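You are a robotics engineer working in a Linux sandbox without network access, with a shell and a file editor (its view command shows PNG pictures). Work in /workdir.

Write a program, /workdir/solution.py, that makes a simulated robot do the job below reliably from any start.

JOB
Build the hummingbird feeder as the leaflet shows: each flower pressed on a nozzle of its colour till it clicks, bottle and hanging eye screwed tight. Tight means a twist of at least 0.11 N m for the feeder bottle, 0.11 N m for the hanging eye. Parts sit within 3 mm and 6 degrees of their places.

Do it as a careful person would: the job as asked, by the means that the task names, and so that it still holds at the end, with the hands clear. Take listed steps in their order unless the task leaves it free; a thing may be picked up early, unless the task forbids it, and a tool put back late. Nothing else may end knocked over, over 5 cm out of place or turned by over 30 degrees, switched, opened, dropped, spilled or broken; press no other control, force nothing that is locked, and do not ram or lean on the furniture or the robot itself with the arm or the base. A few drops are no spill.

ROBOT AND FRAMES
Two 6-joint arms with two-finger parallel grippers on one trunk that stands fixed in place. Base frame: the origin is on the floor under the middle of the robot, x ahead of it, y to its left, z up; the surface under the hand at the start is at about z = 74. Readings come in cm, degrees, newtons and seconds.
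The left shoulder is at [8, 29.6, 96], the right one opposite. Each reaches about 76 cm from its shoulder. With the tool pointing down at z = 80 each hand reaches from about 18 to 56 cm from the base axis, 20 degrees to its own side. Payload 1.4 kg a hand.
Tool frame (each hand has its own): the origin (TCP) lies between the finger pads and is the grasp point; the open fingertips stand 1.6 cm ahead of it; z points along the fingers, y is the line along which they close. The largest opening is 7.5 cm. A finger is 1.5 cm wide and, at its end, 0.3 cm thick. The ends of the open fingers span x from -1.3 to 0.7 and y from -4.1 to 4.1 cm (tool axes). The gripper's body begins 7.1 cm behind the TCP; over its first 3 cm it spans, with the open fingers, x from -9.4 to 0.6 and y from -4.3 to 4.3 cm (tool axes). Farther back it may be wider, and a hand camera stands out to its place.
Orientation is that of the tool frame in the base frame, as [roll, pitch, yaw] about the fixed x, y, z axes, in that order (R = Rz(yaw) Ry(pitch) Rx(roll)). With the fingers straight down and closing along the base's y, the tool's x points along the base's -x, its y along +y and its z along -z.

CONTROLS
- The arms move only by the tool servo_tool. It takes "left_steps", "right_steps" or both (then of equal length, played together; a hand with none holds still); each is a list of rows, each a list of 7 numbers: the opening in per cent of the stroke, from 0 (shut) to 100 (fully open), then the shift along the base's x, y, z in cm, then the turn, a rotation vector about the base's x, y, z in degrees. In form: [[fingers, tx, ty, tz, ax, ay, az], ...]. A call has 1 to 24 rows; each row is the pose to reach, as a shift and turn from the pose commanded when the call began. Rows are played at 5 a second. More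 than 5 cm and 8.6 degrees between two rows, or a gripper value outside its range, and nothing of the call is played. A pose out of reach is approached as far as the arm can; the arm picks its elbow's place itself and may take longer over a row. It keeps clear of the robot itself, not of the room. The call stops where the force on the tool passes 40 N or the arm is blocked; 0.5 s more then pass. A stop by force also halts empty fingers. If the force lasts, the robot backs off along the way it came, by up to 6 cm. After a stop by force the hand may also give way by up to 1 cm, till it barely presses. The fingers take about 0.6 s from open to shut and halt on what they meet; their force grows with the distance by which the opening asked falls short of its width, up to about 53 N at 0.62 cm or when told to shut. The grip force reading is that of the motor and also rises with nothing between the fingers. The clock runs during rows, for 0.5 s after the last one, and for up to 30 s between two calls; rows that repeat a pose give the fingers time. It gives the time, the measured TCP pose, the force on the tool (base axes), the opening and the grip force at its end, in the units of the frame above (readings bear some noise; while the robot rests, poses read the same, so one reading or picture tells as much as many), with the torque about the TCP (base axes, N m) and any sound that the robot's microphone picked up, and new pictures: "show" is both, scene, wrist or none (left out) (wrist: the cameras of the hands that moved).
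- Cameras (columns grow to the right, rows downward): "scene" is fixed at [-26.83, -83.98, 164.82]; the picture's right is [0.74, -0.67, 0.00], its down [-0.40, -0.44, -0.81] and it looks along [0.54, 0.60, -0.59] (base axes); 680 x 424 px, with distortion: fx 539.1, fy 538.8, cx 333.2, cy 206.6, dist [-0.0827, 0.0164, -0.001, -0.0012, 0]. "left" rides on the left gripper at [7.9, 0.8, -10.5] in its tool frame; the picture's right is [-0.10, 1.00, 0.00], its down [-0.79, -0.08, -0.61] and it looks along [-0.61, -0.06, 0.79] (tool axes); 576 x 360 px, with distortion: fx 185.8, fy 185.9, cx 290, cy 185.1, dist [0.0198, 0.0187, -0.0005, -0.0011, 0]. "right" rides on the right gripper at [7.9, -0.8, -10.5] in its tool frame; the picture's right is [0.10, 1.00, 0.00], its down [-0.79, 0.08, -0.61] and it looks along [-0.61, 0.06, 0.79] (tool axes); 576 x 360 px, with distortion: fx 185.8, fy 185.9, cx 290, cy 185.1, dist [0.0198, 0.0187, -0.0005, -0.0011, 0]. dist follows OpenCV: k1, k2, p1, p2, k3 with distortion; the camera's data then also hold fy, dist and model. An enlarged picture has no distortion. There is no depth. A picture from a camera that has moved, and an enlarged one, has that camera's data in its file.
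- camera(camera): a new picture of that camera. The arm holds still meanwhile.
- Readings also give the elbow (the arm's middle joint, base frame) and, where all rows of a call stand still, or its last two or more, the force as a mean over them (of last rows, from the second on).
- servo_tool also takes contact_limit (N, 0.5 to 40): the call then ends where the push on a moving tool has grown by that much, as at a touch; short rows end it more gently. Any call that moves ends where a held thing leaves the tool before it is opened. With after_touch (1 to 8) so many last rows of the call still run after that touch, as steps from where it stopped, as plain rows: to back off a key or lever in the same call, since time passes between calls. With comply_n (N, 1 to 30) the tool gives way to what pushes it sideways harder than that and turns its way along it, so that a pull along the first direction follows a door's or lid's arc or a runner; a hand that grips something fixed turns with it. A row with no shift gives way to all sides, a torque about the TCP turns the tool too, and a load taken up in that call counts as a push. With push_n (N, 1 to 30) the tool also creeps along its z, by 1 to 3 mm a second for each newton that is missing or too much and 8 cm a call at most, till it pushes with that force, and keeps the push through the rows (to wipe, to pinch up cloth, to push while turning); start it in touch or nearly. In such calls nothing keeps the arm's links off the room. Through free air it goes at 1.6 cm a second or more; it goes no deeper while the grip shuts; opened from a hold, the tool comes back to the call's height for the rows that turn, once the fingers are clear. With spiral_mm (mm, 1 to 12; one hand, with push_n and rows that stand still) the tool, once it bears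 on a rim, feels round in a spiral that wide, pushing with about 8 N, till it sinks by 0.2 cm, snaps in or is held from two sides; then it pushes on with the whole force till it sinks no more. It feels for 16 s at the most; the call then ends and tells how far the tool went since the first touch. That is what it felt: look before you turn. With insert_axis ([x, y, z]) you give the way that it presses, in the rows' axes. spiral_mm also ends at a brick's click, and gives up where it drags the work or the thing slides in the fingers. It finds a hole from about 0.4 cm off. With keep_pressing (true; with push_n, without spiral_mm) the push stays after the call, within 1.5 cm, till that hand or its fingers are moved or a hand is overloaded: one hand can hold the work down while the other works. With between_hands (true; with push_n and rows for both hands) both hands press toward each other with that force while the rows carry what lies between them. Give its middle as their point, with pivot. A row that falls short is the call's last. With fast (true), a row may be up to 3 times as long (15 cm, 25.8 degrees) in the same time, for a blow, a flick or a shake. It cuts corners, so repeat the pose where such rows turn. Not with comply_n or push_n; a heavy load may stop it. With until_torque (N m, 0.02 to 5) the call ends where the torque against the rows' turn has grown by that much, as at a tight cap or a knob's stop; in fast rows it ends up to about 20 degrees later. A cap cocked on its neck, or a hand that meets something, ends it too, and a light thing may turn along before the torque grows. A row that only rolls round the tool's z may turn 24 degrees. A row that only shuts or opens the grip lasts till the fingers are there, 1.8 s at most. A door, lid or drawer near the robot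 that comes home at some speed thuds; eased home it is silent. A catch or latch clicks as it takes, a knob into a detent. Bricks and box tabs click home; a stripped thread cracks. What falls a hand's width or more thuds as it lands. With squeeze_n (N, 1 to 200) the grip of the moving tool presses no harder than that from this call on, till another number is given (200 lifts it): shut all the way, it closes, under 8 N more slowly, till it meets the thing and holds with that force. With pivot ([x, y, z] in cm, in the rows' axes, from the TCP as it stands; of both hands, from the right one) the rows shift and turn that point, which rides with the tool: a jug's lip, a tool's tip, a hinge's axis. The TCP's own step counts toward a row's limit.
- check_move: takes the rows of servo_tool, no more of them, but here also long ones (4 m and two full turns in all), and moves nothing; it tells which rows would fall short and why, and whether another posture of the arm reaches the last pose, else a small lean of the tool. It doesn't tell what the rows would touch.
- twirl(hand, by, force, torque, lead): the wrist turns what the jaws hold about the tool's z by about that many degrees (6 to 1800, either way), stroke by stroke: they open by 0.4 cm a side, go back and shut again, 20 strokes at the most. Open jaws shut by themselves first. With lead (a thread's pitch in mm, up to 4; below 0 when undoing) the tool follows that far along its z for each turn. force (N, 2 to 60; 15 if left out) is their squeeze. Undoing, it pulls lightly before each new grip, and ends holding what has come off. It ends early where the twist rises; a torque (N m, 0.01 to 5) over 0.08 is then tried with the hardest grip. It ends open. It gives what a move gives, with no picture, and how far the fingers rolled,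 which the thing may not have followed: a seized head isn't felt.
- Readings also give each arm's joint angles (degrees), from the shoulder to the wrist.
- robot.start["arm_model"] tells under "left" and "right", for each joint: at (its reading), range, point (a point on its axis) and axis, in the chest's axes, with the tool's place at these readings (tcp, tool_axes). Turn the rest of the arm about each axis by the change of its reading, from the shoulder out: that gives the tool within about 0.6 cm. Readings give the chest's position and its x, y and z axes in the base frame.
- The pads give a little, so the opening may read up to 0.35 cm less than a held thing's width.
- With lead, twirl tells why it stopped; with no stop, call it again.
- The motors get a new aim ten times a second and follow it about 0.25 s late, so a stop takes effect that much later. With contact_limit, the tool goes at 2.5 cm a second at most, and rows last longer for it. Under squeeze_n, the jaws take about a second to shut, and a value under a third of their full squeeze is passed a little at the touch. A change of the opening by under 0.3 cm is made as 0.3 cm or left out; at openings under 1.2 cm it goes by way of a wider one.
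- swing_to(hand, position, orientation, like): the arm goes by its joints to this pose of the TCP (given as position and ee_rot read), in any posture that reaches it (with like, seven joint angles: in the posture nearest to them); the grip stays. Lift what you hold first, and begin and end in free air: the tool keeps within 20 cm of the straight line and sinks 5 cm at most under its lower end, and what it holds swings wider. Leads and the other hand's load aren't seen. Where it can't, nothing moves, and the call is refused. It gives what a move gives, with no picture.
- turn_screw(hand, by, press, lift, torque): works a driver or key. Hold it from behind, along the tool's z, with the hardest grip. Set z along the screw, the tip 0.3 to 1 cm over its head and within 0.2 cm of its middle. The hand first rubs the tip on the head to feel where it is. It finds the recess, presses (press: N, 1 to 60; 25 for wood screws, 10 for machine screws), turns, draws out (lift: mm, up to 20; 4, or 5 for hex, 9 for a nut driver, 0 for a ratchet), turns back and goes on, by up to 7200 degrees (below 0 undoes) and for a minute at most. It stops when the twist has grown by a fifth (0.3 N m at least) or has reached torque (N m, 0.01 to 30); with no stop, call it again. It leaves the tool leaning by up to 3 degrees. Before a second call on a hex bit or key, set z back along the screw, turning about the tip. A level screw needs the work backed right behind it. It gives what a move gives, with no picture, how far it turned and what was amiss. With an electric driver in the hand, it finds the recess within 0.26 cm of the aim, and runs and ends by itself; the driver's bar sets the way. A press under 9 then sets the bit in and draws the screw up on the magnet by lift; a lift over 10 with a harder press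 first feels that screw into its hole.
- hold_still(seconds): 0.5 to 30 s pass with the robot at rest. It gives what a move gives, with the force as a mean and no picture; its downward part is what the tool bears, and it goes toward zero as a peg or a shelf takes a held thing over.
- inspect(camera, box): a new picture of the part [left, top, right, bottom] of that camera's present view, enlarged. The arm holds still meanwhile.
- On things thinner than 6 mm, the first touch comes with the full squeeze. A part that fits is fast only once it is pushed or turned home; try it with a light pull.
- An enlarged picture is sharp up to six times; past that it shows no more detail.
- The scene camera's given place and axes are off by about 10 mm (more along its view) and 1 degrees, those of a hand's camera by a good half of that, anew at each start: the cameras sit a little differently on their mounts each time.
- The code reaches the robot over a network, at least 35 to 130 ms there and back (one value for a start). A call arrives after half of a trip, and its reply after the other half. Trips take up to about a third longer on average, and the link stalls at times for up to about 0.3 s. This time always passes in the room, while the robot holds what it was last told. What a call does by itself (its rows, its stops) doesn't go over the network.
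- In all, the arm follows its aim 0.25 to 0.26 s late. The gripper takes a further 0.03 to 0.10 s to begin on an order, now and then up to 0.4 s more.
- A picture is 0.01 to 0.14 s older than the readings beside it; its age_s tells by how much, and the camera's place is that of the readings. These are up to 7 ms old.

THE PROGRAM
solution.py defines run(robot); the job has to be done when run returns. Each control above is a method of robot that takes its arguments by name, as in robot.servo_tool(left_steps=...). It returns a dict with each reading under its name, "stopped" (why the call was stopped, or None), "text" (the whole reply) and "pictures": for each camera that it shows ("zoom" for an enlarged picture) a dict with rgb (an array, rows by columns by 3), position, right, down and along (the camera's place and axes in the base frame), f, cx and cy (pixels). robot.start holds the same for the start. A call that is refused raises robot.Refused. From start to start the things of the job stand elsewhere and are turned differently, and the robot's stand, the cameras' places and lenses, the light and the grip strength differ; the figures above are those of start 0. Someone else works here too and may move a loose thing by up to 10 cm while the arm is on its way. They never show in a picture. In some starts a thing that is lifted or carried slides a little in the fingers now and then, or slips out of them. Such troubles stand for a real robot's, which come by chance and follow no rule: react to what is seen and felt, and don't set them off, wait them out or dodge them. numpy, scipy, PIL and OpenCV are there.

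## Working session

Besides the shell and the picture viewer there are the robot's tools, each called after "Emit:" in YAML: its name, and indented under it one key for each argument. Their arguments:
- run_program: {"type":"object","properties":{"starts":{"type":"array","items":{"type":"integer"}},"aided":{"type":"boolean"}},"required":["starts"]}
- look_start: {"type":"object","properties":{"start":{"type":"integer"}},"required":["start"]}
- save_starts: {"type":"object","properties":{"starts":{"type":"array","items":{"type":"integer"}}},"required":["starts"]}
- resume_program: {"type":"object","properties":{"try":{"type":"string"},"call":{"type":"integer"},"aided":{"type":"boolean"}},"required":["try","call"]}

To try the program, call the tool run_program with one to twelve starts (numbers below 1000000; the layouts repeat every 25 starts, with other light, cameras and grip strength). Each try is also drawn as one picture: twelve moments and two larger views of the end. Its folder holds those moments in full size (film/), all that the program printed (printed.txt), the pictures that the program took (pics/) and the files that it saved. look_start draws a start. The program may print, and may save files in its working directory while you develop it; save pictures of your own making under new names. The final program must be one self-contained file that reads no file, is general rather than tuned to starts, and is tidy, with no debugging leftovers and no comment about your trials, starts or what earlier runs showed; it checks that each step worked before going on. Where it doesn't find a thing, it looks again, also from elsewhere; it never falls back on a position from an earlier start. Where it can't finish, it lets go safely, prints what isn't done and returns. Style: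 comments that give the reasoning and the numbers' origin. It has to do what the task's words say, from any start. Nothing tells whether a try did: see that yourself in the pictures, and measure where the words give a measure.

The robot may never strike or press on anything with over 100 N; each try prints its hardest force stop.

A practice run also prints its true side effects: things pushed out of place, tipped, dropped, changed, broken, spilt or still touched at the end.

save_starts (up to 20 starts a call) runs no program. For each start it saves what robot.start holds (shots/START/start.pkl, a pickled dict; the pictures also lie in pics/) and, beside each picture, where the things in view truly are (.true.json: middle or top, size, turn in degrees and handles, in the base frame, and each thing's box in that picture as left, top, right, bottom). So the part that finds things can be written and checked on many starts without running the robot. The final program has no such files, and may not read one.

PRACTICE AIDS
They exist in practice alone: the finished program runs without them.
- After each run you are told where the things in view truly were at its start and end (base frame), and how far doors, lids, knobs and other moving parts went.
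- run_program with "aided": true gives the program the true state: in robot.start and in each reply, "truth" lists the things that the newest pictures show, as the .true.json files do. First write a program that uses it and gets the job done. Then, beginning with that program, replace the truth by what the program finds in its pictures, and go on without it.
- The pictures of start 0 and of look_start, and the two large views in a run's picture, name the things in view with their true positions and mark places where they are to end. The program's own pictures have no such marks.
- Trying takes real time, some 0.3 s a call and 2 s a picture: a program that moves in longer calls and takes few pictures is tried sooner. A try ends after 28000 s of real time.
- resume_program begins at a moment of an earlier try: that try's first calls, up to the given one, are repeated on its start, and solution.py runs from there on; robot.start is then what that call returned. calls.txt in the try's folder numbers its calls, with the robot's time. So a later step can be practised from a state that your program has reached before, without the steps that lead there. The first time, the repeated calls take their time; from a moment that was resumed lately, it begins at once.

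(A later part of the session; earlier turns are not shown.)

```bash
cd /workdir; cat src/65_survey.py src/70_handling.py
```

```text
# ------------------------------------------------------- finding the parts

# Six overlapping patches of the table, each enough for one enlarged picture.
PATCHES = [grid([x - 19, x + 19], [y - 23, y + 23], [TABLE_Z]) for x in (35, 65) for y in (-39, 0, 39)]
# Places from which a hand looks over the table: bearing from the arm's foot (counted outwards),
# distance, height and tilt. The first three take in all that the arm can reach.
LOOKOUTS = [(-40, 36, 97, 5), (-5, 42, 99, 15), (25, 34, 97, 0),
            (-25, 46, 90, 10), (10, 46, 90, 10), (-60, 42, 97, 0), (0, 26, 95, -10), (-15, 56, 90, 25)]


class Survey(Bench):

    def missing(self):
        return [thing for thing in self.things if not thing.found and thing is not self.dish]

    def search(self, view, wanted, heaped):
        """Search a view for things of one kind, either on the open table or `heaped` on and against
        other things; returns those that were found."""
        part, found = wanted[0].part, []
        for place in blobs(view, part, apply(wanted[0].rests[-1], part.middle)[2])[:10]:
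            # A patch belongs to the thing that was right there, else to one that is missing, else
            # to the nearest one, which someone may have moved by 10 cm.
            claims = {t: length((t.middle - place)[:2]) if t.found else 3.5 for t in wanted if t not in found}
            thing = min(claims, key=claims.get, default=None)
            if thing is None or claims[thing] > 14 or view.scale(place) < (6 if part is EYE else 3.3):
                continue
            family, ray = self.family(thing), unit(place - view.place)
            others, obstacles = self.bodies(view.camera, family), self.obstacles(None, family)
            (distance,), (colour,), _ = cast(others, view.place, ray[None])
            crowded = colour != GROUND or distance_to(obstacles, place[None]) < 0.5
            if crowded != heaped or colour in (UNKNOWN, DARK) or colour == part.colour != RED:
                continue
            lift = heaped * max(0, view.place[2] + distance * ray[2] - TABLE_Z) * UP
            riders = [(t.part.solids, inverse(thing.pose()) @ t.pose()) for t in family[1:]]
            score, T, rest = max((sighting(view, part, shifted(rest, lift), place, others, riders, 10 if heaped else 2)
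                                  for rest in thing.rests), key=lambda sighted: sighted[0])
            # The feeder is like nothing else, but its flowers may have turned with it.
            if score > LEAST_SCORE[part] - 0.3 * bool(riders) - 0.1 * heaped:
                self.adopt(view, thing, T, rest)
                found.append(thing)
        return found

    def adopt(self, view, thing, T, rest):
        """Believe that a thing is where the view seems to show it at T, in a rest unless it may lean on another thing."""
        upright = abs(rest[2, 2]) > 0.99
        rested = pose(R=rz(heading(T[:3, 0] * rest[0, 0] if upright else T[:3, 2]))) @ rest
        middle = apply(rested, thing.about)
        rested = shifted(rested, view.at_height(view.pixels(apply(T, thing.about)), middle[2]) - middle)
        family = self.family(thing)
        if len(family) == 1 and distance_to(self.obstacles(None, family), apply(rested, thing.part.skin)) < 0.5:
            thing.put(None, rested, [10, 10, 1, 10, 10, 20])
        else:
            thing.put(None, rested, on_table(10, 20, upright))
            thing.rests = [min(RESTS[thing.part], key=lambda other: abs(other[2, 2] - rest[2, 2]))]
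        effect, fit = self.match(view, thing, T)
        if fit.count:
            self.beliefs.learn(effect, fit)

    def update(self, view, heaped=False):
        """Measure all that a view shows, and search it for what is missing or has been moved."""
        seen = self.measure_all(view, self.things)
        if heaped and self.cover.parent is self.basin:
            self.turn_cover(view)
        for part in LEAST_SCORE:
            loose = self.missing() if heaped else [t for t in self.things if t.parent is None and t not in seen]
            wanted = [thing for thing in loose if thing.part is part]
            if wanted:
                view.T = view.camera.pose()
                seen += self.search(view, wanted, heaped)

    def sweep(self, camera, only_missing=True, heaped=False):
        """Go over the table with a camera: one plain picture, then patch by patch."""
        if camera is not self.scene:
            self.update(self.picture(camera), heaped)
        for patch in PATCHES:
            lens = self.lens(camera)
            if (self.missing() or not only_missing) and lens.shows(lens.pixels(patch.mean(0))):
                self.update(self.picture(camera, patch), heaped)

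    def look_out(self, arm, lookout):
        """Take the hand to a lookout; false if the feeder is in the way there."""
        bearing, distance, z, tilt = lookout
        bearing *= SIDE[arm.side]
        T = pose(arm.foot[:3, 3] * [1, 1, 0] + rz(bearing) @ [distance, 0, z], hand_axes(bearing, tilt))
        if self.room(arm, T, self.obstacles(arm), finger_points(FULL_GAP))[2] < 3:
            return False
        self.take_turn(arm)
        self.travel(arm, T)
        return True

    def survey(self):
        """Find all parts, and with their help the errors of arms and cameras."""
        for arm in self.arms:
            self.park(arm)
        self.sweep(self.scene, only_missing=False)
        for arm in self.arms[::-1]:
            fingers_seen = False
            for lookout in LOOKOUTS[:3]:
                self.look_out(arm, lookout)
                fingers_seen = fingers_seen or self.find_fingers(arm)
                self.update(self.picture(arm.camera))
            if not fingers_seen:
                raise Trouble(f'the {arm.side} camera does not show its fingers')
        self.hunt()

    def hunt(self):
        """Look from more and more places until no part is missing; at last also on top of other things."""
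        arms = sorted(self.arms, key=lambda arm: -arm.place[0])
        for lookouts, heaped in ((LOOKOUTS[:3], False), (LOOKOUTS[3:], False), (LOOKOUTS, True)):
            for arm in arms:
                for lookout in lookouts:
                    if self.missing() and self.look_out(arm, lookout):
                        self.sweep(arm.camera, heaped=heaped)
                        self.sweep(self.scene, heaped=heaped)
            for thing in self.missing():
                thing.rests = RESTS[thing.part]
        if self.missing():
            raise Trouble(f'the {self.missing()[0].name} is nowhere to be seen')


# ------------------------------------------------------ picking and placing

# The middle of the pads' tips in the tool frame.
PAD_TIP = np.array([-0.15, 0, 1.52])
# Beyond these tilts the palm (negative) or the camera (positive) meets the table.
TILTS = (0, 10, -10, 20, -20, 30, -30, 38, -38, 44, 48, 52)
# Where a part is taken when it stands, lies or is upside down: height on its axis, width there,
# how far the tips go past that point, and how far above it the hand waits and looks.
FLOWER_GRIPS = [(1.78, 3.11, .8, 3.2), (1.78, 3.11, .8, 3.6), (.4, 1.8, .8, 3.2)]
GRIPS = {BASIN: [(4.4, 3.18, 1.3, 3.8)], COVER: [(1.3, 4.5, .65, 3.2)], HOOD: [(2.85, 2.7, .65, 3.2)],
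         CUP: [(1.3, 4.4, .8, 3.2), (.95, 4.4, .9, 4.2), (.6, 4.4, .8, 3.2)],
         YELLOW_FLOWER: FLOWER_GRIPS, WHITE_FLOWER: FLOWER_GRIPS,
         BOTTLE: [(9.9, 5.6, 1.2, 3.6), (8.5, 5.6, .9, 4.9)], EYE: [(2.69, .82, .9, 2.8), (.55, 2.45, .6, 3.2)]}
# Squeeze in N: firm, as the parts are rigid and are pressed or twisted in the same grip.
SQUEEZE = 40
# How high the gripped place stands above the table on a part that lies.
LYING_TOPS = {BOTTLE: 5.62, EYE: 2.5, CUP: 4.46, YELLOW_FLOWER: 3.0, WHITE_FLOWER: 3.0}
# How far a held thing may shift and turn in the fingers on one way.
SLIDE = np.array([.15, .05, .15, 1.5, 2.5, 1.5])
# Ways to lay the shut fingers on a thing: how far beyond its middle the tips go, tilts and rolls.
# Under the flat of a finger that lies almost level, a flower cannot tip over. Steep tips must
# press a little beyond its middle, or the friction on the table tips it towards the hand.
DRAGS = [(1.2, (68, 64), (90, -90)), (.6, (68, 64), (90, -90)), (.35, (20, 30, 40, 50), (0, 90, -90))]
DRAG_PUSH = 2.5
# The feeder is built where the right hand can still turn the eye on its top, and both hands
# reach its nozzles. The basin's perch and a finger's room make the radius that is kept clear.
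SITE_RADIUS = 11.5


class Grasp:
    """The fingers closing along `across` on a thing, tilted about that line from pointing `down`."""

    def __init__(self, thing, grip, down, across, tilt):
        height, self.width, depth, self.rise = grip
        point, down = apply(thing.pose(), height * UP), unit(down - across * (across @ down))
        R = rot(-tilt * across) @ np.c_[np.cross(across, down), across, down]
        self.thing, self.point, self.opening = thing, height * UP, min(FULL_GAP, self.width + 1.5)
        self.held = inverse(pose(point - R @ (PAD_TIP - depth * UP), R)) @ thing.pose()
        # The tilt that the tool has when it holds the thing upright.
        self.slant = np.degrees(np.arctan2(-self.held[0, 2], -self.held[2, 2]))

    @property
    def T(self):
        return self.thing.pose() @ inverse(self.held)


def grasps(thing, tilts=TILTS):
    """The ways to take a thing as it stands or lies."""
    T, part = thing.pose(), thing.part
    axis = T[:3, 2]
    if abs(axis[2]) > 0.8:
        # A flower sits firmly with one petal on one pad and two on the other; the eye by its flats.
        step = {72: 36, 180: 180}.get(part.period, 15)
        grip, down = GRIPS[part][0 if axis[2] > 0 else -1], -axis * np.sign(axis[2])
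        lines = [T[:3, :3] @ rz(turn)[:, 0] for turn in range(0, 360, step)]
    else:
        leans = range(-30, 31, 10) if part is BOTTLE else [0]
        grip, down = GRIPS[part][:2][-1], -UP
        lines = [sign * rot(axis * lean) @ unit(np.cross(UP, axis)) for lean in leans for sign in (1, -1)]
    return [Grasp(thing, grip, down, across, tilt) for across in lines for tilt in tilts]


def backed_off(T, rise):
    """The tool drawn back, half along its fingers and half upwards, by about `rise` in height."""
    way = UP - T[:3, 2]
    return shifted(T, way * rise / max(way[2], 1.5))


def lowest_tip(R):
    """The way from the TCP to the lowest edge of the shut fingertips, for the tool axes R."""
    corners = finger_points(0)
    corners = corners[corners[:, 2] > 1.5] @ R.T
    return corners[corners[:, 2] < corners[:, 2].min() + 0.1].mean(0)


def steady_rests(part):
    """The ways in which a part is set down, the best first; the eye is too shaky on its foot or its ring's edge."""
    return RESTS[part][-1:] if part is EYE else RESTS[part]


def spun(T, step=15):
    return [T @ pose(R=rz(spin)) for spin in range(0, 360, step)]


class Goal:
    """Where a thing shall go: any of some `seats` in the frame of its host (None for the table).

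    It is clear of the host at `clear` above its seat. `slants` is the range of Grasp.slant that will do.
    """

    def __init__(self, host, seats, clear=0.5, slants=(-180, 180)):
        self.host, self.seats, self.clear, self.slants = host, seats, clear, slants

    def pose(self, seat, height=0.0):
        return shifted(seat if self.host is None else self.host.pose() @ seat, height * UP)


class Handling(Survey):

    def __init__(self, robot):
        super().__init__(robot)
        self.site = None
        # After a failure, chance enters the choices, so that the same thing is not tried again.
        self.whim = 0.0

    def choose(self, arm, options, gaps, most=np.inf):
        """The best (cost, anything) of (tool poses, anything) options, or None.

        The arm must reach all poses of an option with room round hand and forearm. `gaps` lists
        (points of the tool frame, obstacles) that may come closer than that in the first pose.
        """
        rough = []
        for poses, extra in options:
            q = joints_for(arm.side, poses[0])
            if leeway(q) > -6:
                tilt = angle_between(poses[0][:3, 2], -UP)
                rough.append((tilt ** 2 / 60 + 0.04 * abs(q[5]) + 0.05 * abs(q[4]) + self.whim * self.random.random(), poses, extra))
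        best, obstacles = None, self.obstacles(arm)
        for cost, poses, extra in sorted(rough, key=lambda option: option[0]):
            if cost >= most:
                break
            spare = min(leeway(arm.joints(T, 1)) for T in poses)
            cost += 1.5 * max(0, 8 - spare)
            if spare < 2 or cost >= most:
                continue
            body = min(self.room(arm, T, obstacles).min() for T in poses)
            tips = min(distance_to(near, apply(poses[0], points)) for points, near in gaps)
            cost += 15 * max(0, 1.2 - body) + 15 * max(0, 0.8 - tips)
            if body > 0.35 and tips > 0.15 and apply(poses[0], gaps[0][0])[:, 2].min() > TABLE_Z + 0.2 and cost < most:
                best, most = (cost, extra), cost
        return best

    def choose_grasp(self, arm, options, most=np.inf):
        gaps = [(finger_points(options[0].opening), self.obstacles(arm, [options[0].thing]))]
        return self.choose(arm, [([g.T, backed_off(g.T, g.rise)], g) for g in options], gaps, most)

    def choose_seat(self, arm, thing, held, width, goal, most=np.inf):
        """The best (cost, seat) for a thing that has the pose `held` in the tool frame."""
        hosts = self.family(goal.host) if goal.host else []
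        gaps = [(finger_points(width + 1.2), self.obstacles(arm, [thing])),
                (apply(held, thing.part.skin), self.obstacles(arm, [thing] + hosts))]
        options = [([goal.pose(seat, h) @ inverse(held) for h in (0, goal.clear + 1.5)], seat) for seat in goal.seats]
        return self.choose(arm, options, gaps, most)

    def plan(self, thing, goal):
        """The best (arm, grasp) with which a thing can be both taken and brought to a goal, or None."""
        groups = {}
        for grasp in grasps(thing):
            if goal.slants[0] <= grasp.slant <= goal.slants[1]:
                groups.setdefault(round(grasp.slant / 4), []).append(grasp)
        best, most = None, np.inf
        for key in sorted(groups, key=abs):
            for arm in self.arms:
                taking = self.choose_grasp(arm, groups[key], most)
                placing = taking and self.choose_seat(arm, thing, taking[1].held, taking[1].width, goal, most - taking[0])
                if placing:
                    best, most = (arm, taking[1]), taking[0] + placing[0]
        return best

    def see(self, arm, thing):
        """Measure a thing on the table, or the feeder, from the hand that is over it."""
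        if not self.look(arm.camera, thing) and not self.measure(self.picture(arm.camera), thing):
            self.family(thing)[0].lose()
            raise Trouble(f'the {thing.name} is not where it was')

    def see_held(self, arm, share=1.0):
        """Measure how the thing sits in the fingers, allowing for more and more of a slide."""
        for share in (share, 2.5, 5):
            arm.held.unsettle(SLIDE * share)
            if self.look(arm.camera, arm.held):
                return
        raise Trouble(f'the {arm.held.name} does not sit in the {arm.side} hand as it did')

    def close_on(self, arm, grasp):
        """Bring the open fingers round a thing from just above it, and shut them."""
        thing = grasp.thing
        arm.descend(grasp.T)
        if length(arm.place - grasp.T[:3, 3]) > 0.6:
            raise Trouble(f'the fingers met something beside the {thing.name}')
        arm.grip(0, squeeze_n=SQUEEZE)
        if abs(arm.gap - grasp.width + 0.1) > 0.45:
            raise Trouble(f'the fingers closed to {arm.gap} cm on the {thing.name}')
        # Closing centres the thing between the pads, and may rock one that lies.
        held, upright = inverse(arm.pose()) @ thing.pose(), abs(thing.pose()[2, 2]) > 0.8
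        held[1, 3] -= apply(held, grasp.point)[1]
        thing.put(arm, held, [.05, .06, .05, .5, .5, 3] if upright else [.1, .06, .1, 4, 5, 4])
        arm.held = thing

    def hover(self, arm, grasp):
        """Wait with open fingers just above a grasp, and correct it by what the hand's camera shows."""
        self.travel(arm, backed_off(grasp.T, grasp.rise))
        for _ in range(3):
            self.see(arm, grasp.thing)
            hover = backed_off(grasp.T, grasp.rise)
            miss = length(arm.place - hover[:3, 3])
            if miss > 2.5 or min(leeway(arm.joints(T)) for T in (grasp.T, hover)) < -1:
                raise Trouble(f'the {grasp.thing.name} is not where its grasp was planned')
            arm.settle(hover, grasp.T[:3, 3] - hover[:3, 3])
            if miss < 0.5:
                break
        arm.refuge = hover[:3, 3]

    def pick(self, arm, grasp):
        """Take a thing from the table; false if a closer look shows that this grasp will not do."""
        self.take_turn(arm)
        arm.opening = grasp.opening
        # The first look is from above all low parts, as the thing may have been moved meanwhile.
        above = backed_off(grasp.T, grasp.rise + 5)
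        if length(arm.place - above[:3, 3]) > 3 and leeway(arm.joints(above)) > 0:
            self.travel(arm, above)
            if grasp.thing not in self.measure_all(self.picture(arm.camera), self.things):
                self.see(arm, grasp.thing)
            if not self.choose_grasp(arm, [grasp]):
                return False
        self.hover(arm, grasp)
        self.close_on(arm, grasp)
        arm.withdraw()
        self.see_held(arm)
        return True

    def take(self, thing, goal):
        """Get a thing into a hand so that it can be brought to a goal; returns that arm.

        If no grasp suits both ends, the thing is first put down in a better place or position.
        """
        for _ in range(8):
            plan = self.plan(thing, goal)
            if plan is None:
                self.fetch(thing)
            elif self.pick(*plan):
                return plan[0]
        raise Trouble(f'no way is found to take the {thing.name}')

    def holding(self, arm, goal, seat, height):
        """The tool pose that holds the thing `height` above a seat."""
        return goal.pose(seat, height) @ inverse(arm.held.local())

    def carry(self, arm, goal):
        """Carry the held thing to above one of the goal's seats; returns that seat."""
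        thing = arm.held
        choice = self.choose_seat(arm, thing, thing.local(), arm.gap, goal)
        if choice is None:
            raise Trouble(f'the {thing.name} cannot be brought to its place as it is held')
        self.travel(arm, self.holding(arm, goal, choice[1], goal.clear + 1.5))
        return choice[1]

    def let_go(self, arm, thing, host, T, deviation):
        """Take the load off the held thing, believed at T on its host, and open the fingers."""
        thing.put(host, T, deviation)
        arm.held, arm.refuge = None, backed_off(arm.pose(), 3.2)[:3, 3]
        arm.relax()
        arm.grip(arm.gap + 1.2)

    def berths(self, thing, rest):
        """A goal of free places on the table, off the site and within easy reach of a hand."""
        upright, rest = abs(rest[2, 2]) > 0.99, shifted(rest, -apply(rest, thing.about) * [1, 1, 0])
        size = length(apply(rest, thing.part.skin)[:, :2]).max()
        obstacles, spots, seats = self.obstacles(None, [thing]), [], []
        for spot in grid(np.arange(26, 53, 2), np.arange(-46, 47, 2), [0]):
            arm = min(self.arms, key=lambda arm: arm.distance(spot))
            # At about 36 cm from its foot, an arm can tilt its hand furthest to all sides.
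            off, from_site = abs(arm.distance(spot) - 36), length((spot - self.site)[:2])
            room = min(distance_to(obstacles, spot + [[0, 0, TABLE_Z + 1]]), from_site - SITE_RADIUS + 1.5) - size
            if off < (8 if upright else 5) and room > 2:
                cost = 0.1 * length((spot - thing.middle)[:2]) + 0.3 * off + 2 * max(0, 7 - room) + 0.3 * max(0, 28 - from_site)
                spots.append((cost + self.whim * self.random.random() / 2, arm.bearing(spot), spot))
        for _ in range(4):
            if spots:
                _, bearing, spot = min(spots, key=lambda s: s[0])
                spots = [s for s in spots if length(s[2] - spot) > 7]
                # A lying thing can be stood up unless its foot points at the arm.
                for turn in [0] if upright else (180, 140, -140, 100, -100, 70, -70):
                    seats += spun(pose(spot, rz(bearing + turn)) @ rest, 15 if upright else thing.part.period or 20)
        return Goal(None, seats)

    def set_down(self, arm, goal, rest=STANDING):
        """Put the held thing on the table, and see that it stays there."""
        thing = arm.held
        seat = self.carry(arm, goal)
        with contextlib.suppress(Trouble):  # however it sits in the fingers, it has to be put down
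            self.see_held(arm)
        self.measure_all(self.picture(arm.camera), [t for t in self.things if t is not thing])
        arm.settle(self.holding(arm, goal, seat, 1.2), -UP, 0.3)
        # The table's height is known to 3 mm; the soft joints make that a light touch.
        arm.descend(self.holding(arm, goal, seat, -0.2), 0.5)
        seat = shifted(seat, (thing.middle - apply(seat, thing.about)) * [1, 1, 0])
        self.let_go(arm, thing, None, seat, on_table(0.3, 5, abs(rest[2, 2]) > 0.99))
        thing.rests = [rest]
        arm.withdraw()
        if not self.look(arm.camera, thing):
            thing.lose()
            raise Trouble(f'the {thing.name} did not stay where it was set down')

    def fetch(self, thing):
        """Bring a thing into easy reach, as upright as one grasp allows."""
        rests = steady_rests(thing.part)
        for rest in [rest for rest in rests if rest[2, 2] > thing.pose()[2, 2] - 0.1] or rests:
            goal = self.berths(thing, rest)
            plan = self.plan(thing, goal)
            if plan:
                if self.pick(*plan):
                    self.set_down(plan[0], goal, rest)
                return
        self.drag(thing)

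    def drag(self, thing):
        """Lay the shut fingers on a thing that is out of reach for a grasp, and draw it nearer."""
        part, T, others = thing.part, thing.pose(), self.obstacles(None, [thing])
        lying = abs(T[2, 2]) < 0.8
        top = apply(T, GRIPS[part][:2][-lying][0] * UP)
        top[2] = TABLE_Z + LYING_TOPS.get(part, 0) if lying else apply(T, part.skin)[:, 2].max()
        ways = itertools.product(DRAGS, (11, 7, 4), (0, 25, -25, 50, -50), sorted(self.arms, key=lambda arm: arm.distance(top)))
        for (beyond, tilts, rolls), far, aside, arm in ways:
            bearing = arm.bearing(top)
            pull = -far * rz(bearing + aside)[:, 0]
            if min(distance_to(others, apply(T, part.skin) + pull * share) for share in (0.33, 0.67, 1)) > 0.8:
                turns = [hand_axes(bearing + swing, tilt) @ rz(roll) for swing in (0, 15, -15) for tilt in tilts for roll in rolls]
                poses = [pose(top - beyond * unit(pull) - lowest_tip(R), R) for R in turns]
                options = [([U, backed_off(U, 2.2), shifted(U, pull / 2), shifted(U, pull)], U) for U in poses]
                choice = self.choose(arm, options, [(finger_points(0), others)])
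                if choice:
                    return self.draw(arm, thing, choice[1], pull)
        raise Trouble(f'the {thing.name} is out of reach')

    def draw(self, arm, thing, T, pull):
        self.take_turn(arm)
        offset, arm.opening = T[:3, 3] - thing.middle, 4.0
        self.travel(arm, backed_off(T, 2.2))
        self.see(arm, thing)
        arm.settle(pose(thing.middle + offset + 1.2 * UP, T[:3, :3]), -UP, 0.3)
        arm.refuge = arm.place + UP
        self.see(arm, thing)
        arm.grip(0)
        arm.descend(pose(thing.middle + offset - 0.2 * UP, T[:3, :3]), 0.4)
        start = arm.pose()
        arm.slide(start, 0.5, DRAG_PUSH)
        arm.slide(shifted(start, pull), 0.8, DRAG_PUSH)
        moved = shifted(thing.pose(), (arm.place - start[:3, 3]) * [1, 1, 0])
        thing.put(None, moved, on_table(1, 20, abs(moved[2, 2]) > 0.8))
        arm.refuge = arm.place + 2.5 * UP
        arm.relax()
        arm.withdraw()
        arm.grip(4.0)
        self.see(arm, thing)
```

```bash
cd /workdir; cat src/80_assembly.py; cat dev/harness.py dev/h2.py
```

```text
# ------------------------------------------------------ building the feeder

# For each part on the feeder: the height of its seat on its host, how far above that it is clear
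# of the host, and how far above it the post, nozzle or stem meets its hole. All from the shapes.
SEATS = {COVER: (2.62, 2.85, 2.8), YELLOW_FLOWER: (.4, .9, .86), WHITE_FLOWER: (.4, .9, .86), BOTTLE: (4.4, 1.1, 1.02),
         HOOD: (10.35, 6.3, 4.4), CUP: (13.75, 2.9, 2.8), EYE: (15.8, .85, .8)}
# Where the next tries aim if a part misses its hole: round the place where the hole was seen.
PECKS = [np.zeros(3)] * 2 + list(circle(0.16, 0, 5))
# The turn that takes each thread from its start to its stop.
THREADS = {BOTTLE: 900, EYE: 1090}
STROKE_ROLL = 106
# The twist in N m that counts as tight: the 0.11 asked for, and twice the error of its reading.
TIGHT = 0.15
# The least score of a sighting right on a part's seat, where little else can be.
SEATED_SCORE = 1.15
TRIES = 8


class Assembly(Handling):

    def __init__(self, robot):
        super().__init__(robot)
        self.turned = {BOTTLE: 0, EYE: 0}
        self.running = {BOTTLE: [], EYE: []}
        self.mounting = None

    def choose_site(self):
        """The place for the feeder that has the fewest things in its way."""
        def cost(spot):
            crowd = sum((1000 if thing is self.dish else 20) + SITE_RADIUS - gap
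                        for thing, gap in self.gaps_round(spot).items() if gap < SITE_RADIUS)
            return crowd + abs(self.right.distance(spot) - 33) + 0.5 * self.left.distance(spot)

        # Nearer than this, the command for a hard push on the near nozzles would lie in the platform.
        spots = grid(np.arange(30.5, 36), np.arange(-14, 0), [TABLE_Z])
        spots = spots[(np.abs(self.right.distance(spots) - 32.5) < 2.5) & (self.left.distance(spots) < 46.5)]
        self.site = min(spots, key=cost)

    def gaps_round(self, spot):
        return {t: length((apply(t.pose(), t.part.skin) - spot)[:, :2]).min() for t in self.things
                if t.known and t not in self.family(self.basin)}

    def place_basin(self):
        if self.site is None:
            self.choose_site()
        for _ in range(10):
            thing, gap = min(self.gaps_round(self.site).items(), key=lambda item: item[1])
            if gap < SITE_RADIUS - 1 and thing is not self.dish:
                self.fetch(thing)
        if length((self.basin.place - self.site)[:2]) > 1.5:
            goal = Goal(None, spun(pose(self.site)))
            self.set_down(self.take(self.basin, goal), goal)
        if length((self.basin.place - self.site)[:2]) > 1.5:
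            raise Trouble('the basin is not where it was to go')

    def goal_for(self, thing, host, slants, places=((0, 0, 0),)):
        """The goal of a part's seats on its host; a screwed part is brought to the start of its thread."""
        z, clear, catch = SEATS[thing.part]
        start = catch if thing.part in THREADS else 0
        seats = [seat for place in places for seat in spun(pose([*place[:2], z + start]), 10)]
        return Goal(host, seats, clear - start, slants)

    def see_feeder(self, arm):
        """Measure the feeder and the held part together, from the hand and from the scene camera."""
        feeder, held = self.family(self.basin), [arm.held] if arm.held else []
        points = np.vstack([apply(t.pose(), t.part.skin) for t in feeder + held])
        views = self.picture(arm.camera), self.picture(self.scene, points)
        for _ in range(2):
            seen = [thing for view in views for thing in self.measure_all(view, feeder + held)]
            if set(seen) & set(feeder):
                return seen
            self.jostle(1.5)
        self.basin.lose()
        raise Trouble('the feeder is not where it was')

    def jostle(self, shift):
        """Allow for the feeder having slid on the table, and the cover on the basin."""
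        self.basin.unsettle(on_table(shift, 0))
        if self.cover.parent is self.basin:
            self.cover.unsettle([.04, .04, 0, 0, 0, 8 * shift])

    def offset(self, arm, goal, seat):
        """Where the held part is from its seat."""
        return arm.held.place - goal.pose(seat)[:3, 3]

    def align(self, arm, goal, seat, aim):
        """Hold the part just clear of its host and right over its seat."""
        for k in range(5):
            self.see_feeder(arm)
            miss = length((self.offset(arm, goal, seat) - aim)[:2])
            if miss > 3:
                raise Trouble('the feeder stands otherwise than it did')
            if k and miss < 0.1:
                return
            arm.settle(shifted(self.holding(arm, goal, seat, goal.clear + 0.6), aim), -UP, 0.08)
            arm.refuge = arm.place + UP
            self.see_held(arm, 0.2)

    def mount(self, thing, goal, lower, sure):
        """Aim a part at its post, nozzle or stem and `lower` it until that says that it is on; returns the arm.

        Its height is then known to within `sure`. A part that may be fast on the feeder is let go
        there whatever goes wrong, or the hand would carry the feeder off.
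        """
        arm = self.take(thing, goal)
        arm.home, self.mounting = False, (thing, goal)
        seat = self.carry(arm, goal)
        try:
            for aim in PECKS:
                self.see_held(arm)
                self.align(arm, goal, seat, aim)
                self.jostle(0.1)
                arm.home = lower(arm, goal, seat, aim)
                if arm.home:
                    return arm
                arm.slide(self.holding(arm, goal, seat, goal.clear + 1))
                self.jostle(0.2)
            raise Trouble(f'the {thing.name} does not find its hole')
        finally:
            if arm.home:
                turn = rz(heading((inverse(goal.host.pose()) @ thing.pose())[:3, 0]))
                self.let_go(arm, thing, goal.host, pose(seat[:3, 3], turn), [.06, .06, sure, 1, 1, 3])
                self.jostle(0.3)
                arm.withdraw()

    def height_of(self, arm, thing):
        """How far a part on the feeder is seen above its seat."""
        for _ in range(2):
            if thing in self.see_feeder(arm) + [thing for camera in (arm.camera, self.scene) if self.look(camera, thing)]:
                return thing.local()[2, 3] - SEATS[thing.part][0]
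            thing.unsettle([.2, .2, .8, 4, 4, 15])
        thing.lose()
        raise Trouble(f'the {thing.name} is not on the feeder')

    def slip_on(self, arm, goal, seat, aim):
        catch = SEATS[arm.held.part][2]
        arm.descend(shifted(self.holding(arm, goal, seat, catch - 1), aim), 0.3)
        if self.offset(arm, goal, seat)[2] > catch - 0.5:
            return False
        # From here the post or stem leads it.
        arm.descend(shifted(arm.pose(), (-0.2 - self.offset(arm, goal, seat)[2]) * UP), 0.5)
        return self.offset(arm, goal, seat)[2] < 0.6

    def stack(self, thing, host):
        """Lower the cover over the post, or the hood or the cup over the stem."""
        arm = max(self.arms, key=lambda arm: arm.place[0])
        if thing.parent is not host:
            arm = self.mount(thing, self.goal_for(thing, host, (-22, 55)), self.slip_on, 0.25)
        if abs(self.height_of(arm, thing)) > 0.35:
            raise Trouble(f'the {thing.name} is not down on its seat')

    def free_nozzles(self, part):
        taken = [flower.local()[:2, 3] for flower in self.flowers if flower.parent is self.cover]
        places = [nozzle_place(k) for k in range(part is WHITE_FLOWER, 6, 2)]
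        return [place for place in places if all(length(place[:2] - other) > 2 for other in taken)]

    def press_on(self, arm, goal, seat, aim):
        """Push the flower down its nozzle, harder and harder until it clicks; nothing else shows that it is fast."""
        arm.slide(shifted(self.holding(arm, goal, seat, 0.2), aim), 0.3, push=5)
        if self.offset(arm, goal, seat)[2] < 0.6:
            T = arm.pose()
            for push in (11, 17, 23, 29):
                if not arm.home:
                    arm.slide(T, 0.5, push)
        return arm.home

    def fit_flower(self, part, count):
        """Press flowers of one colour on their nozzles until `count` of them are on."""
        loose = [flower for flower in self.flowers if flower.part is part and flower.parent is None]
        if 3 - len(loose) >= count:
            return
        flower = min(loose, key=lambda flower: min(arm.distance(flower.place) for arm in self.arms))
        # Held at more of a slant, it would turn in the fingers when pressed.
        goal = self.goal_for(flower, self.cover, (-12, 22), self.free_nozzles(part))
        self.see_feeder(self.mount(flower, goal, self.press_on, 0.03))

    def arc(self, arm, axis, until, step):
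        """Joint readings that turn the upright tool about an upright axis as far as the roll `until`."""
        T, path = arm.pose(), []
        T = pose(axis) @ pose(R=turn_onto(T[:3, 2], -UP)) @ pose(-axis) @ T
        for k in range(40):
            q = arm.joints(pose(axis, rz(step * k)) @ pose(-axis) @ T)
            if k and (q[5] - until) * step > 0:
                break
            path.append(q)
        return path

    def regrip(self, arm, thing):
        """Take a part that sits on its thread from above, with the wrist turned far back."""
        def best_grasp():
            options = [(arm.joints(grasp.T)[5], grasp) for grasp in grasps(thing, [0])]
            return max((option for option in options if option[0] < STROKE_ROLL + 3), key=lambda option: option[0])

        roll, grasp = best_grasp()
        if length(arm.place - grasp.T[:3, 3]) > 1.2 or angle_between(arm.pose()[:3, 2], -UP) > 8:
            self.take_turn(arm)
            arm.opening = min(FULL_GAP, 2 * thing.part.radius + 1.8)
            self.hover(arm, grasp)
        else:
            arm.grip(2 * thing.part.radius + 2.2)
            arm.follow(self.arc(arm, apply(thing.pose(), grasp.point), roll, 18), fast=True)
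            self.measure_all(self.picture(arm.camera), self.family(thing))
            grasp = best_grasp()[1]
            arm.settle(shifted(grasp.T, 0.3 * UP), -UP, 0.15)
        self.close_on(arm, grasp)

    def stroke(self, arm, thing, host, push):
        """Turn a part clockwise as far as the wrist goes, and let go; returns the twists read."""
        self.regrip(arm, thing)
        twists = []
        try:
            path = self.arc(arm, apply(thing.pose(), GRIPS[thing.part][0][0] * UP), -STROKE_ROLL, -7)
            arm.follow(path[:1], 1, push)
            for first in range(1, len(path), 6):
                arm.follow(path[first:first + 6], 3, push)
                twists.append(arm.twist)
            self.turned[thing.part] += 7 * (len(path) - 1)
        finally:
            z, _, catch = SEATS[thing.part]
            z += catch * max(0, 1 - self.turned[thing.part] / THREADS[thing.part])
            turn = rz(heading((inverse(host.pose()) @ thing.pose())[:3, 0]))
            self.let_go(arm, thing, host, pose(z * UP, turn), [.03, .03, .15, .3, .3, 4])
            self.jostle(0.35)
        return twists

    def touch_on(self, arm, goal, seat, aim):
        """Set the part on the start of its thread and try a light pull: if the thread has taken, the feeder comes along."""
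        arm.home = True
        arm.descend(shifted(self.holding(arm, goal, seat, -0.4), aim), 0.25)
        low, stand = arm.pose(), self.basin.pose()
        arm.slide(shifted(low, 1.2 * UP), 0.4, 0, eased=True)
        self.basin.unsettle([.25, .25, .5, 1, 1, 0])
        try:
            self.see_feeder(arm)
            arm.home = self.basin.place[2] - stand[2, 3] > 0.3 * (arm.place[2] - low[2, 3])
        finally:
            if arm.home:
                arm.descend(shifted(low, -0.1 * UP), 0.4)
            self.basin.put(None, stand, on_table(0.3, 0))
        return arm.home

    def tighten(self, arm, thing, host):
        """Turn a part stroke by stroke; returns the twist that it took in the last one.

        The feeder is held by its friction on the table alone, so it turns along once the thread is
        tight, at a twist that grows with the push: about 0.01 N m for each N. Nothing can strip.
        """
        part, twist = thing.part, 0.0
        while self.turned[part] < THREADS[part] - 60:
            early = self.turned[part] < THREADS[part] - 400
            self.running[part] += self.stroke(arm, thing, host, 10) * early
        for push in (18, 22, 26, 30):
            if twist < TIGHT:
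                # What the joints' own friction adds to the reading is known from the easy turns.
                twist = np.median(self.stroke(arm, thing, host, push)) - np.median(self.running[part])
        return twist

    def screw(self, thing, host):
        """Screw the bottle on the post, or the eye on the stem."""
        arm, part = self.right, thing.part
        if thing.parent is not host:
            # The bottle is stood up first; the lying eye can only be brought from the side.
            goal = self.goal_for(thing, host, (-12, 12) if part is BOTTLE else (-88, 88))
            self.turned[part], self.running[part] = 0, []
            self.height_of(self.mount(thing, goal, self.touch_on, 0.1), thing)
        # From now on the feeder's turn on the table is not known, and no longer matters.
        for rider in self.flowers + [self.cover]:
            rider.tracked = False
        twist = self.tighten(arm, thing, host)
        arm.grip(2 * part.radius + 2.2)
        arm.refuge = arm.place + GRIPS[part][0][3] * UP
        arm.withdraw()
        thing.unsettle([0, 0, .4, 0, 0, 0])
        height = self.height_of(arm, thing)
        if twist < TIGHT or height > 0.35:
            raise Trouble(f'the {thing.name} takes {twist:.2f} N m and is {height:.1f} cm above its seat')

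    def free_hands(self):
        """Take the hands back from whatever they touch, and put down what they hold."""
        for arm in self.arms:
            if arm.held is not None:
                with contextlib.suppress(Trouble):  # the fingers meet if the thing is gone
                    arm.grip(0)
            if arm.refuge is not None:
                arm.relax()
                if arm.held is None:
                    arm.grip(max(arm.opening, arm.gap + 1.2, 3))
                arm.withdraw()
        for arm in self.arms:
            if arm.held is not None:
                self.update(self.picture(arm.camera))
                self.sweep(self.scene)
                self.put_away(arm)

    def put_away(self, arm):
        """Put the held thing on the table, as upright as the grip allows, or else tilted as it is."""
        thing, T = arm.held, arm.held.pose()
        as_it_is = pose((TABLE_Z + T[2, 3] - apply(T, thing.part.skin)[:, 2].min()) * UP, rz(-heading(T[:3, 2])) @ T[:3, :3])
        for rest in steady_rests(thing.part) + [as_it_is]:
            goal = self.berths(thing, rest)
            if self.choose_seat(arm, thing, thing.local(), arm.gap, goal):
< truncated lines 304-310 >
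...cture(camera, apply(T, thing.part.skin))
        score, U, _ = sighting(view, thing.part, pose(T[2, 3] * UP), apply(T, thing.about), self.bodies(camera))
        if score > SEATED_SCORE and length(np.subtract(*view.pixels([U[:3, 3], T[:3, 3]]))) < view.scale(T[:3, 3]):
            turn = rz(heading((inverse(goal.host.pose()) @ U)[:3, 0]))
            thing.put(goal.host, pose(goal.seats[0][:3, 3], turn), [.06, .06, .4, 1, 1, 10])

    def recover(self):
        """After a failure: hands back and empty, and every part found again."""
        self.free_hands()
        for camera in [arm.camera for arm in self.arms if arm.place[0] > 22] + [self.scene]:
            if camera is not self.scene:
                self.update(self.picture(camera))
            if self.mounting and self.mounting[0] in self.missing() and self.mounting[0] not in self.flowers:
                self.look_on_seat(camera, *self.mounting)
        self.hunt()

    def steps(self):
        """The leaflet's steps, in its order."""
        flowers = [(f'{part.name} {k + 1}', self.fit_flower, part, k + 1) for part in (YELLOW_FLOWER, WHITE_FLOWER) for k in range(3)]
        return [('finding the parts', self.survey), ('basin', self.place_basin), ('cover', self.stack, self.cover, self.basin), *flowers,
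                ('bottle', self.screw, self.bottle, self.basin), ('hood', self.stack, self.hood, self.bottle),
                ('ant cup', self.stack, self.cup, self.bottle), ('hanging eye', self.screw, self.eye, self.bottle)]

    def attempt(self, name, step, *arguments):
        """Do a step, trying again after each failure; false if it cannot be done."""
        for tries in range(TRIES):
            self.whim = 4.0 * tries
            try:
                if tries:
                    self.recover()
                step(*arguments)
                return True
            except Trouble as trouble:
                print(f'{name}: {trouble}')
        return False

    def clear_hands(self):
        for self.whim in (0, 10, 20):
            try:
                self.free_hands()
                for arm in sorted(self.arms, key=lambda arm: -arm.place[0]):
                    self.park(arm)
                return
            except Trouble as trouble:
                print(f'clearing the hands: {trouble}')


def run(robot):
    job = Assembly(robot)
    steps = job.steps()
    while steps and job.attempt(*steps[0]):
        steps.pop(0)
    job.clear_hands()
    print('Not done: ' + ', '.join(step[0] for step in steps) if steps else 'The feeder is built.')


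# ================= development harness (never part of the final program) =================
import pickle, time, os, traceback, sys
np.set_printoptions(precision=2, suppress=True, linewidth=200)
PARTS={'basin':BASIN,'cover':COVER,'hood':HOOD,'bottle':BOTTLE,'cup':CUP,'eye':EYE,'dish':DISH}
def true_part(t):
    n=t['name'].split()[-1]
    if n=='flower': return WHITE_FLOWER if 'white' in t['name'] else YELLOW_FLOWER
    return PARTS.get(n)
def true_pose(t):
    n=t['name'].split()[-1]
    R=rz(t['yaw']-(90 if n=='eye' else 18 if n=='flower' else 0))@ry(t['tilt'])
    return pose(np.array(t['centre'])-R@[0,0,t['size'][2]/2],R)
class Tap:
    def __init__(s,robot,n=0): s.r,s.start,s.n,s.truth,s.clock,s.last=robot,robot.start,n,robot.start.get('truth'),0,robot.start
    def __getattr__(s,name):
        if name.startswith('__') or name=='r': raise AttributeError(name)
        if name=='Refused': return s.r.Refused
        f=getattr(s.r,name)
        def call(**kw):
            t=time.time(); r=f(**kw); s.n+=1; assert s.n<1700,'too many calls'; STAT[name]=STAT.get(name,np.zeros(2))+[1,time.time()-t]
            if r.get('truth'): s.truth=r['truth']
            s.clock=r.get('clock',s.clock); s.last=r if 'left_force' in r or 'right_force' in r else s.last
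            extra={k:v for k,v in r.items() if not k.startswith(('left_','right_','chest','clock','pictures','text','truth','stopped','taken')) and 'times; it' not in k and 'joints allow' not in k}
            if name in('twirl','hold_still'):
                h=kw.get('hand','right'); print(f'   [{s.n}]',{k:v for k,v in kw.items() if 'steps' not in k},'z',r[h+'_position'][2],'F',r[h+'_force'],'T',r[h+'_torque'],'gap',r[h+'_finger_gap'],r[h+'_finger_force'])
            if r.get('stopped') or extra: print(f'   [{s.n}] {name}',r.get('stopped'),extra)
            return r
        return call
    def __getstate__(s): return dict(n=s.n)
STAT={}; LAGS=[]; SHOTS=[]; VERBOSE=[True]; TRACE=[True]
def overlay(view,fits,label):
    k=2 if view.focal[0]<300 else 1
    im=cv2.resize(view.raw[...,::-1],None,fx=k,fy=k,interpolation=cv2.INTER_CUBIC)
    for U,ok in fits:
        for u,o in zip(U,ok): cv2.circle(im,(int(((u[0]+.5)*k-.5)*16),int(((u[1]+.5)*k-.5)*16)),14,(0,255,0) if o else (255,0,255),-1,cv2.LINE_AA,4)
    cv2.putText(im,label,(4,16),0,.55,(0,255,255),1); return im
def install(tap):
    os.makedirs('ov',exist_ok=True)
    v0=View.__init__; f0=Fit.__init__
    def vinit(s,picture,camera):
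        v0(s,picture,camera); s.raw=picture['rgb']; s.picture=picture; s.n=tap.n; s.marks=[]
    def finit(s,view,solids,about,expected,doubt,others,seen=None):
        t=time.time(); f0(s,view,solids,about,expected,doubt,others,seen); STAT['fit']=STAT.get('fit',np.zeros(2))+[1,time.time()-t]
        name=next((p.name for p in (*PARTS.values(),YELLOW_FLOWER,WHITE_FLOWER) if p.solids is solids),'fingers')
        if s.count and seen is None and view.camera.name and sys._getframe(1).f_code.co_name=='match': SHOTS.append(dict(n=view.n,cam=view.camera.name,C=view.T.copy(),name=name,expected=expected,doubt=doubt,T=s.T,quality=s.quality,count=s.count,about=about,others=[(next((p.name for p in (*PARTS.values(),YELLOW_FLOWER,WHITE_FLOWER) if p.solids is b),None) or [(type(k).__name__,k.colour,getattr(k,'corners',None),getattr(k,'profile',None),getattr(k,'T',None)) for k in b],T) for b,T in others]))
        quiet=sys._getframe(1).f_code.co_name=='fit_near'
        if s.count and not quiet:
            o=s.outline()
            if len(o):
                U=view.pixels(apply(s.T,o.local)); E,w=o.edges(U,2.); view.marks.append((U,(length(E-U)<s.tolerance*1.3)&(w>.3)))
                cv2.imwrite(f'ov/{view.n:04d}.jpg',overlay(view,view.marks,f'{view.n} {view.camera.name}'))
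        if VERBOSE[0] and not quiet: print(f'      fit[{view.n}] {view.camera.name} {name} n{s.count} q{s.quality:.2f} s{s.surprise:.1f} d{s.change} sd{np.sqrt(np.diag(doubt))[:3]} -> {np.sqrt(np.diag(s.covariance))[:3] if s.count else 0}')
    s0=Arm.send
    def send(s,poses,ways=0,**o):
        s0(s,poses,ways,**o); r=tap.last; LAGS.append((tap.n,s.side,s.q,s.command,s.aim,ways,s.slack.copy(),sys._getframe(1).f_locals.get('push','x'),sys._getframe(2).f_code.co_name))
        if TRACE[0]:
            h=s.side; d=change_between(poses[-1],forward(h,s.q))
            print(f'   [{tap.n}] {h[0]} n{len(poses)} at{s.place} off{d[:3]} F{r[h+"_force"]} T{r[h+"_torque"]} g{s.gap}',o or '',r.get('heard') or '')
    Arm.send=send
    r0=Bench.route
    def route(s,arm,T,w):
        t=time.time(); way=r0(s,arm,T,w); STAT['route']=STAT.get('route',np.zeros(2))+[1,time.time()-t]
        if way is None or len(way)>1: print('   route',w,round(time.time()-t,1),way and (len(way),[forward(arm.side,q)[:3,3].astype(int).tolist() for q in way[::5]]))
        return way
    Bench.route=route
    View.__init__=vinit; Fit.__init__=finit
def seed(job,tap,noise=.7):
    """start from the truth, blurred"""
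    rng=np.random.default_rng(0); free=[t for t in job.things if not t.known]
    for t in tap.truth:
        part=true_part(t)
        if part is None:
            continue
        if any(k.part is part and k.known and length(k.middle-t['centre'])<3.5 for k in job.things): continue
        th=next((k for k in free if k.part is part),None)
        if th: free.remove(th); th.put(None,shifted(true_pose(t),np.r_[rng.normal(size=2)*noise,0]),on_table(1.,6) if part is not EYE else [1,1,.05,2,2,6])
def compare(job,tap):
    for t in tap.truth:
        part=true_part(t); c=[k for k in job.things if k.part is part and k.known]
        if c:
            k=min(c,key=lambda k:length(k.middle-t['centre'])); print('   ',k.name,'true',t['centre'],t['yaw'],t['tilt'],'err',k.middle-apply(true_pose(t),k.about),'axis',round(angle_between(k.pose()[:3,2],true_pose(t)[:3,2]),1))
def show_truth(tap,*names):
    print('   truth:','; '.join(f"{t['name']} {t['centre']} y{t['yaw']} t{t['tilt']}" for t in tap.truth or [] if any(n in t['name'] for n in names)))
def snap(job,tap,label,camera=None,points=None):
    v=job.picture(camera or job.scene,points); cv2.imwrite(f'ov/{v.n:04d}.jpg',overlay(v,[],f'{v.n} {label}')); return v
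def freeze(job):
    for v in job.lenses.values(): v.rgb=v.tints=v.raw=None
    for a in job.arms: a.reply={k:v for k,v in a.reply.items() if k!='pictures'}
def state_of(job):
    def ref(o): return None if o is None else ('arm',o.side) if isinstance(o,Arm) else ('thing',job.things.index(o))
    def plain(o): return {k:v for k,v in vars(o).items() if k in('q','opening','slack','bias','way','command','aim','gap','T','own','rests')}
    return dict(x=job.beliefs.x,P=job.beliefs.P,scene=job.scene.T,extra={k:v for k,v in vars(job).items() if isinstance(v,(int,float,bool,str,np.ndarray))},
        arms=[(plain(a),a.camera.T,ref(a.held)) for a in job.arms],things=[(plain(t),ref(t.parent),{k:v for k,v in vars(t).items() if isinstance(v,(int,float,bool))}) for t in job.things])
def restore(job,S):
    def deref(r): return None if r is None else getattr(job,r[1]) if r[0]=='arm' else job.things[r[1]]
    job.beliefs.x,job.beliefs.P,job.scene.T=S['x'],S['P'],S['scene']
    if len(S['things'])==12: job.dish.own=job.beliefs.add(np.zeros(6))
    pass; vars(job).update(S['extra'])
    for a,(d,T,h) in zip(job.arms,S['arms']): vars(a).update(d); a.aim=d.get('aim',a.q); a.camera.T=T; a.held=deref(h)
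    for t,(d,p,e) in zip(job.things,S['things']): vars(t).update(d); vars(t).update(e); t.parent=deref(p); t.T=np.eye(4) if t.T is None else t.T
def checkpoint(job,tap,name):
    S=state_of(job); S['n']=tap.n; S['pictures']=job.first_pictures
    pickle.dump(S,open(f'cp_{name}.pkl','wb')); print(f'CHECKPOINT {name} call {tap.n} clock {tap.clock}')
def begin(robot,cls,resume=None):
    tap=Tap(robot); install(tap)
    if resume:
        S=pickle.load(open(resume,'rb')); tap.start=dict(robot.start); tap.start['pictures']=S['pictures']; tap.n=S['n']
        for side in SIDE:
            for k,v in (('_torque',[0,0,0]),('_ee_rot',[180,0,180]),('_position',[30,20*SIDE[side],96]),('_finger_gap',7.5)): tap.start.setdefault(side+k,v)
    job=cls(tap); job.first_pictures=tap.start['pictures']
    if resume: restore(job,S)
    return job,tap
def run(robot):
    import sys
    t=time.time(); out=sys.stdout; sys.stdout=open('log.txt','w',buffering=1); err=''
    try: experiment(robot)
    except Exception: err=traceback.format_exc()[-900:]; print(err)
    print('stat',{k:v.round().tolist() for k,v in STAT.items()},'real',round(time.time()-t))
    pickle.dump([k for k in SHOTS if k['count']],open('shots.pkl','wb'))
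    pickle.dump(LAGS,open('lags.pkl','wb'))
    sys.stdout=out; print(err or ''.join(open('log.txt').readlines()[-2:]))

# ---- whole-job harness
import io
class Pk(pickle.Pickler):
    def persistent_id(s,o):
        if isinstance(o,Tap): return ('tap',)
        if isinstance(o,Part): return ('g',next(k for k,v in globals().items() if v is o))
        if isinstance(o,type) and globals().get(o.__name__) is o and o.__name__!='Rotation': return ('g',o.__name__)
        if isinstance(o,np.ndarray):
            if o is STANDING: return ('g','STANDING')
            if o.ndim==3 and o.size>10000: return ('none',)
class Un(pickle.Unpickler):
    def persistent_load(s,p): return s.tap if p[0]=='tap' else None if p[0]=='none' else globals()[p[1]]
def save_job(job,tap,name,left):
    with open(f'cp_{name.replace(" ","_")}.pkl','wb') as f: Pk(f).dump((job,tap.n,left))
def load_job(path,tap):
    u=Un(open(path,'rb')); u.tap=tap; job,n,left=u.load()
    if tap is not None: tap.n=n
    return job,left
def truth_of(tap,thing):
    c=[t for t in tap.truth or [] if true_part(t) is thing.part]
    return min(c,key=lambda t:length(thing.middle-t['centre'])) if c else None
def rel_err(tap,a,b):
    ta,tb=truth_of(tap,a),truth_of(tap,b)
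    if not(ta and tb): return ''
    A,B=true_pose(ta),true_pose(tb)
    return f'err{(a.place-b.place)-(A[:3,3]-B[:3,3])} tilt{ta["tilt"]}'
def trace(cls,name,after=None):
    f=getattr(cls,name)
    def g(s,*a,**k):
        tap=s.robot; desc=' '.join(getattr(x,'name',None) or getattr(x,'side',None) or (f'{x.thing.name} slant{x.slant:.0f} tilt{angle_between(x.T[:3,2],-UP):.0f} at{x.T[:3,3].round().astype(int)}' if isinstance(x,Grasp) else '') for x in a)
        if after is None: print(f'  [{tap.n}] {name} {desc}')
        r=f(s,*a,**k)
        if after: print(f'  [{tap.n}] {name} {desc}',after(s,tap,r,*a))
        return r
    setattr(cls,name,g)
def instrument():
    for n in('pick','fetch','draw','recover','put_away','regrip'): trace(Assembly,n)
    trace(Assembly,'close_on',lambda s,tap,r,arm,g:f'gap {arm.gap}')
    trace(Assembly,'carry',lambda s,tap,r,arm,g:f'q{arm.q.round().astype(int)} tilt{angle_between(arm.pose()[:3,2],-UP):.0f} slid{s.beliefs.x[arm.held.own]}')
    trace(Assembly,'align',lambda s,tap,r,arm,goal,seat,*a:f'off{s.offset(arm,goal,seat)} '+rel_err(tap,arm.held,goal.host))
    for n in('slip_on','press_on','touch_on'): trace(Assembly,n,lambda s,tap,r,arm,goal,seat,aim:f'{r} off{s.offset(arm,goal,seat)} F{tap.last[arm.side+"_force"]} '+(rel_err(tap,arm.held,goal.host) if arm.held.part in THREADS else ''))
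    trace(Assembly,'tighten',lambda s,tap,r,*a:f'twist {r:.3f}')
    f0=Bench.turn_cover
    def tc(s,v):
        r=f0(s,v)
        if r: print('  cover turned',v.n)
        return r
    Bench.turn_cover=tc
    trace(Assembly,'height_of',lambda s,tap,r,arm,t:f'{r:.2f} '+rel_err(tap,t,t.parent))
    trace(Assembly,'set_down',lambda s,tap,r,*a:'')
    trace(Assembly,'stroke',lambda s,tap,r,arm,thing,host,push:f'push{push} {r} z{arm.place[2]:.2f} {s.turned[BOTTLE]}/{s.turned[EYE]}')
def whole(robot,resume=None,stop=None):
    tap=Tap(robot); install(tap); instrument()
    if resume: job,left=load_job(resume,tap)
    else: job=Assembly(tap); left=len(job.steps())
    steps=job.steps()[-left:]
    while steps:
        name=steps[0][0]; print('STEP',name,'call',tap.n,'clock',tap.clock)
        if not job.attempt(*steps[0]): break
        steps.pop(0); save_job(job,tap,name,len(steps)); print('DONE',name,'call',tap.n)
        if name.startswith('find') and tap.truth: compare(job,tap)
        if name==stop: break
    if not steps or name!=stop: job.clear_hands()
    job.picture(job.scene,apply(job.basin.pose(),grid([-9,9],[-9,9],[0,25])))
    print('END left:',[s[0] for s in steps],'calls',tap.n,'clock',tap.clock)
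```

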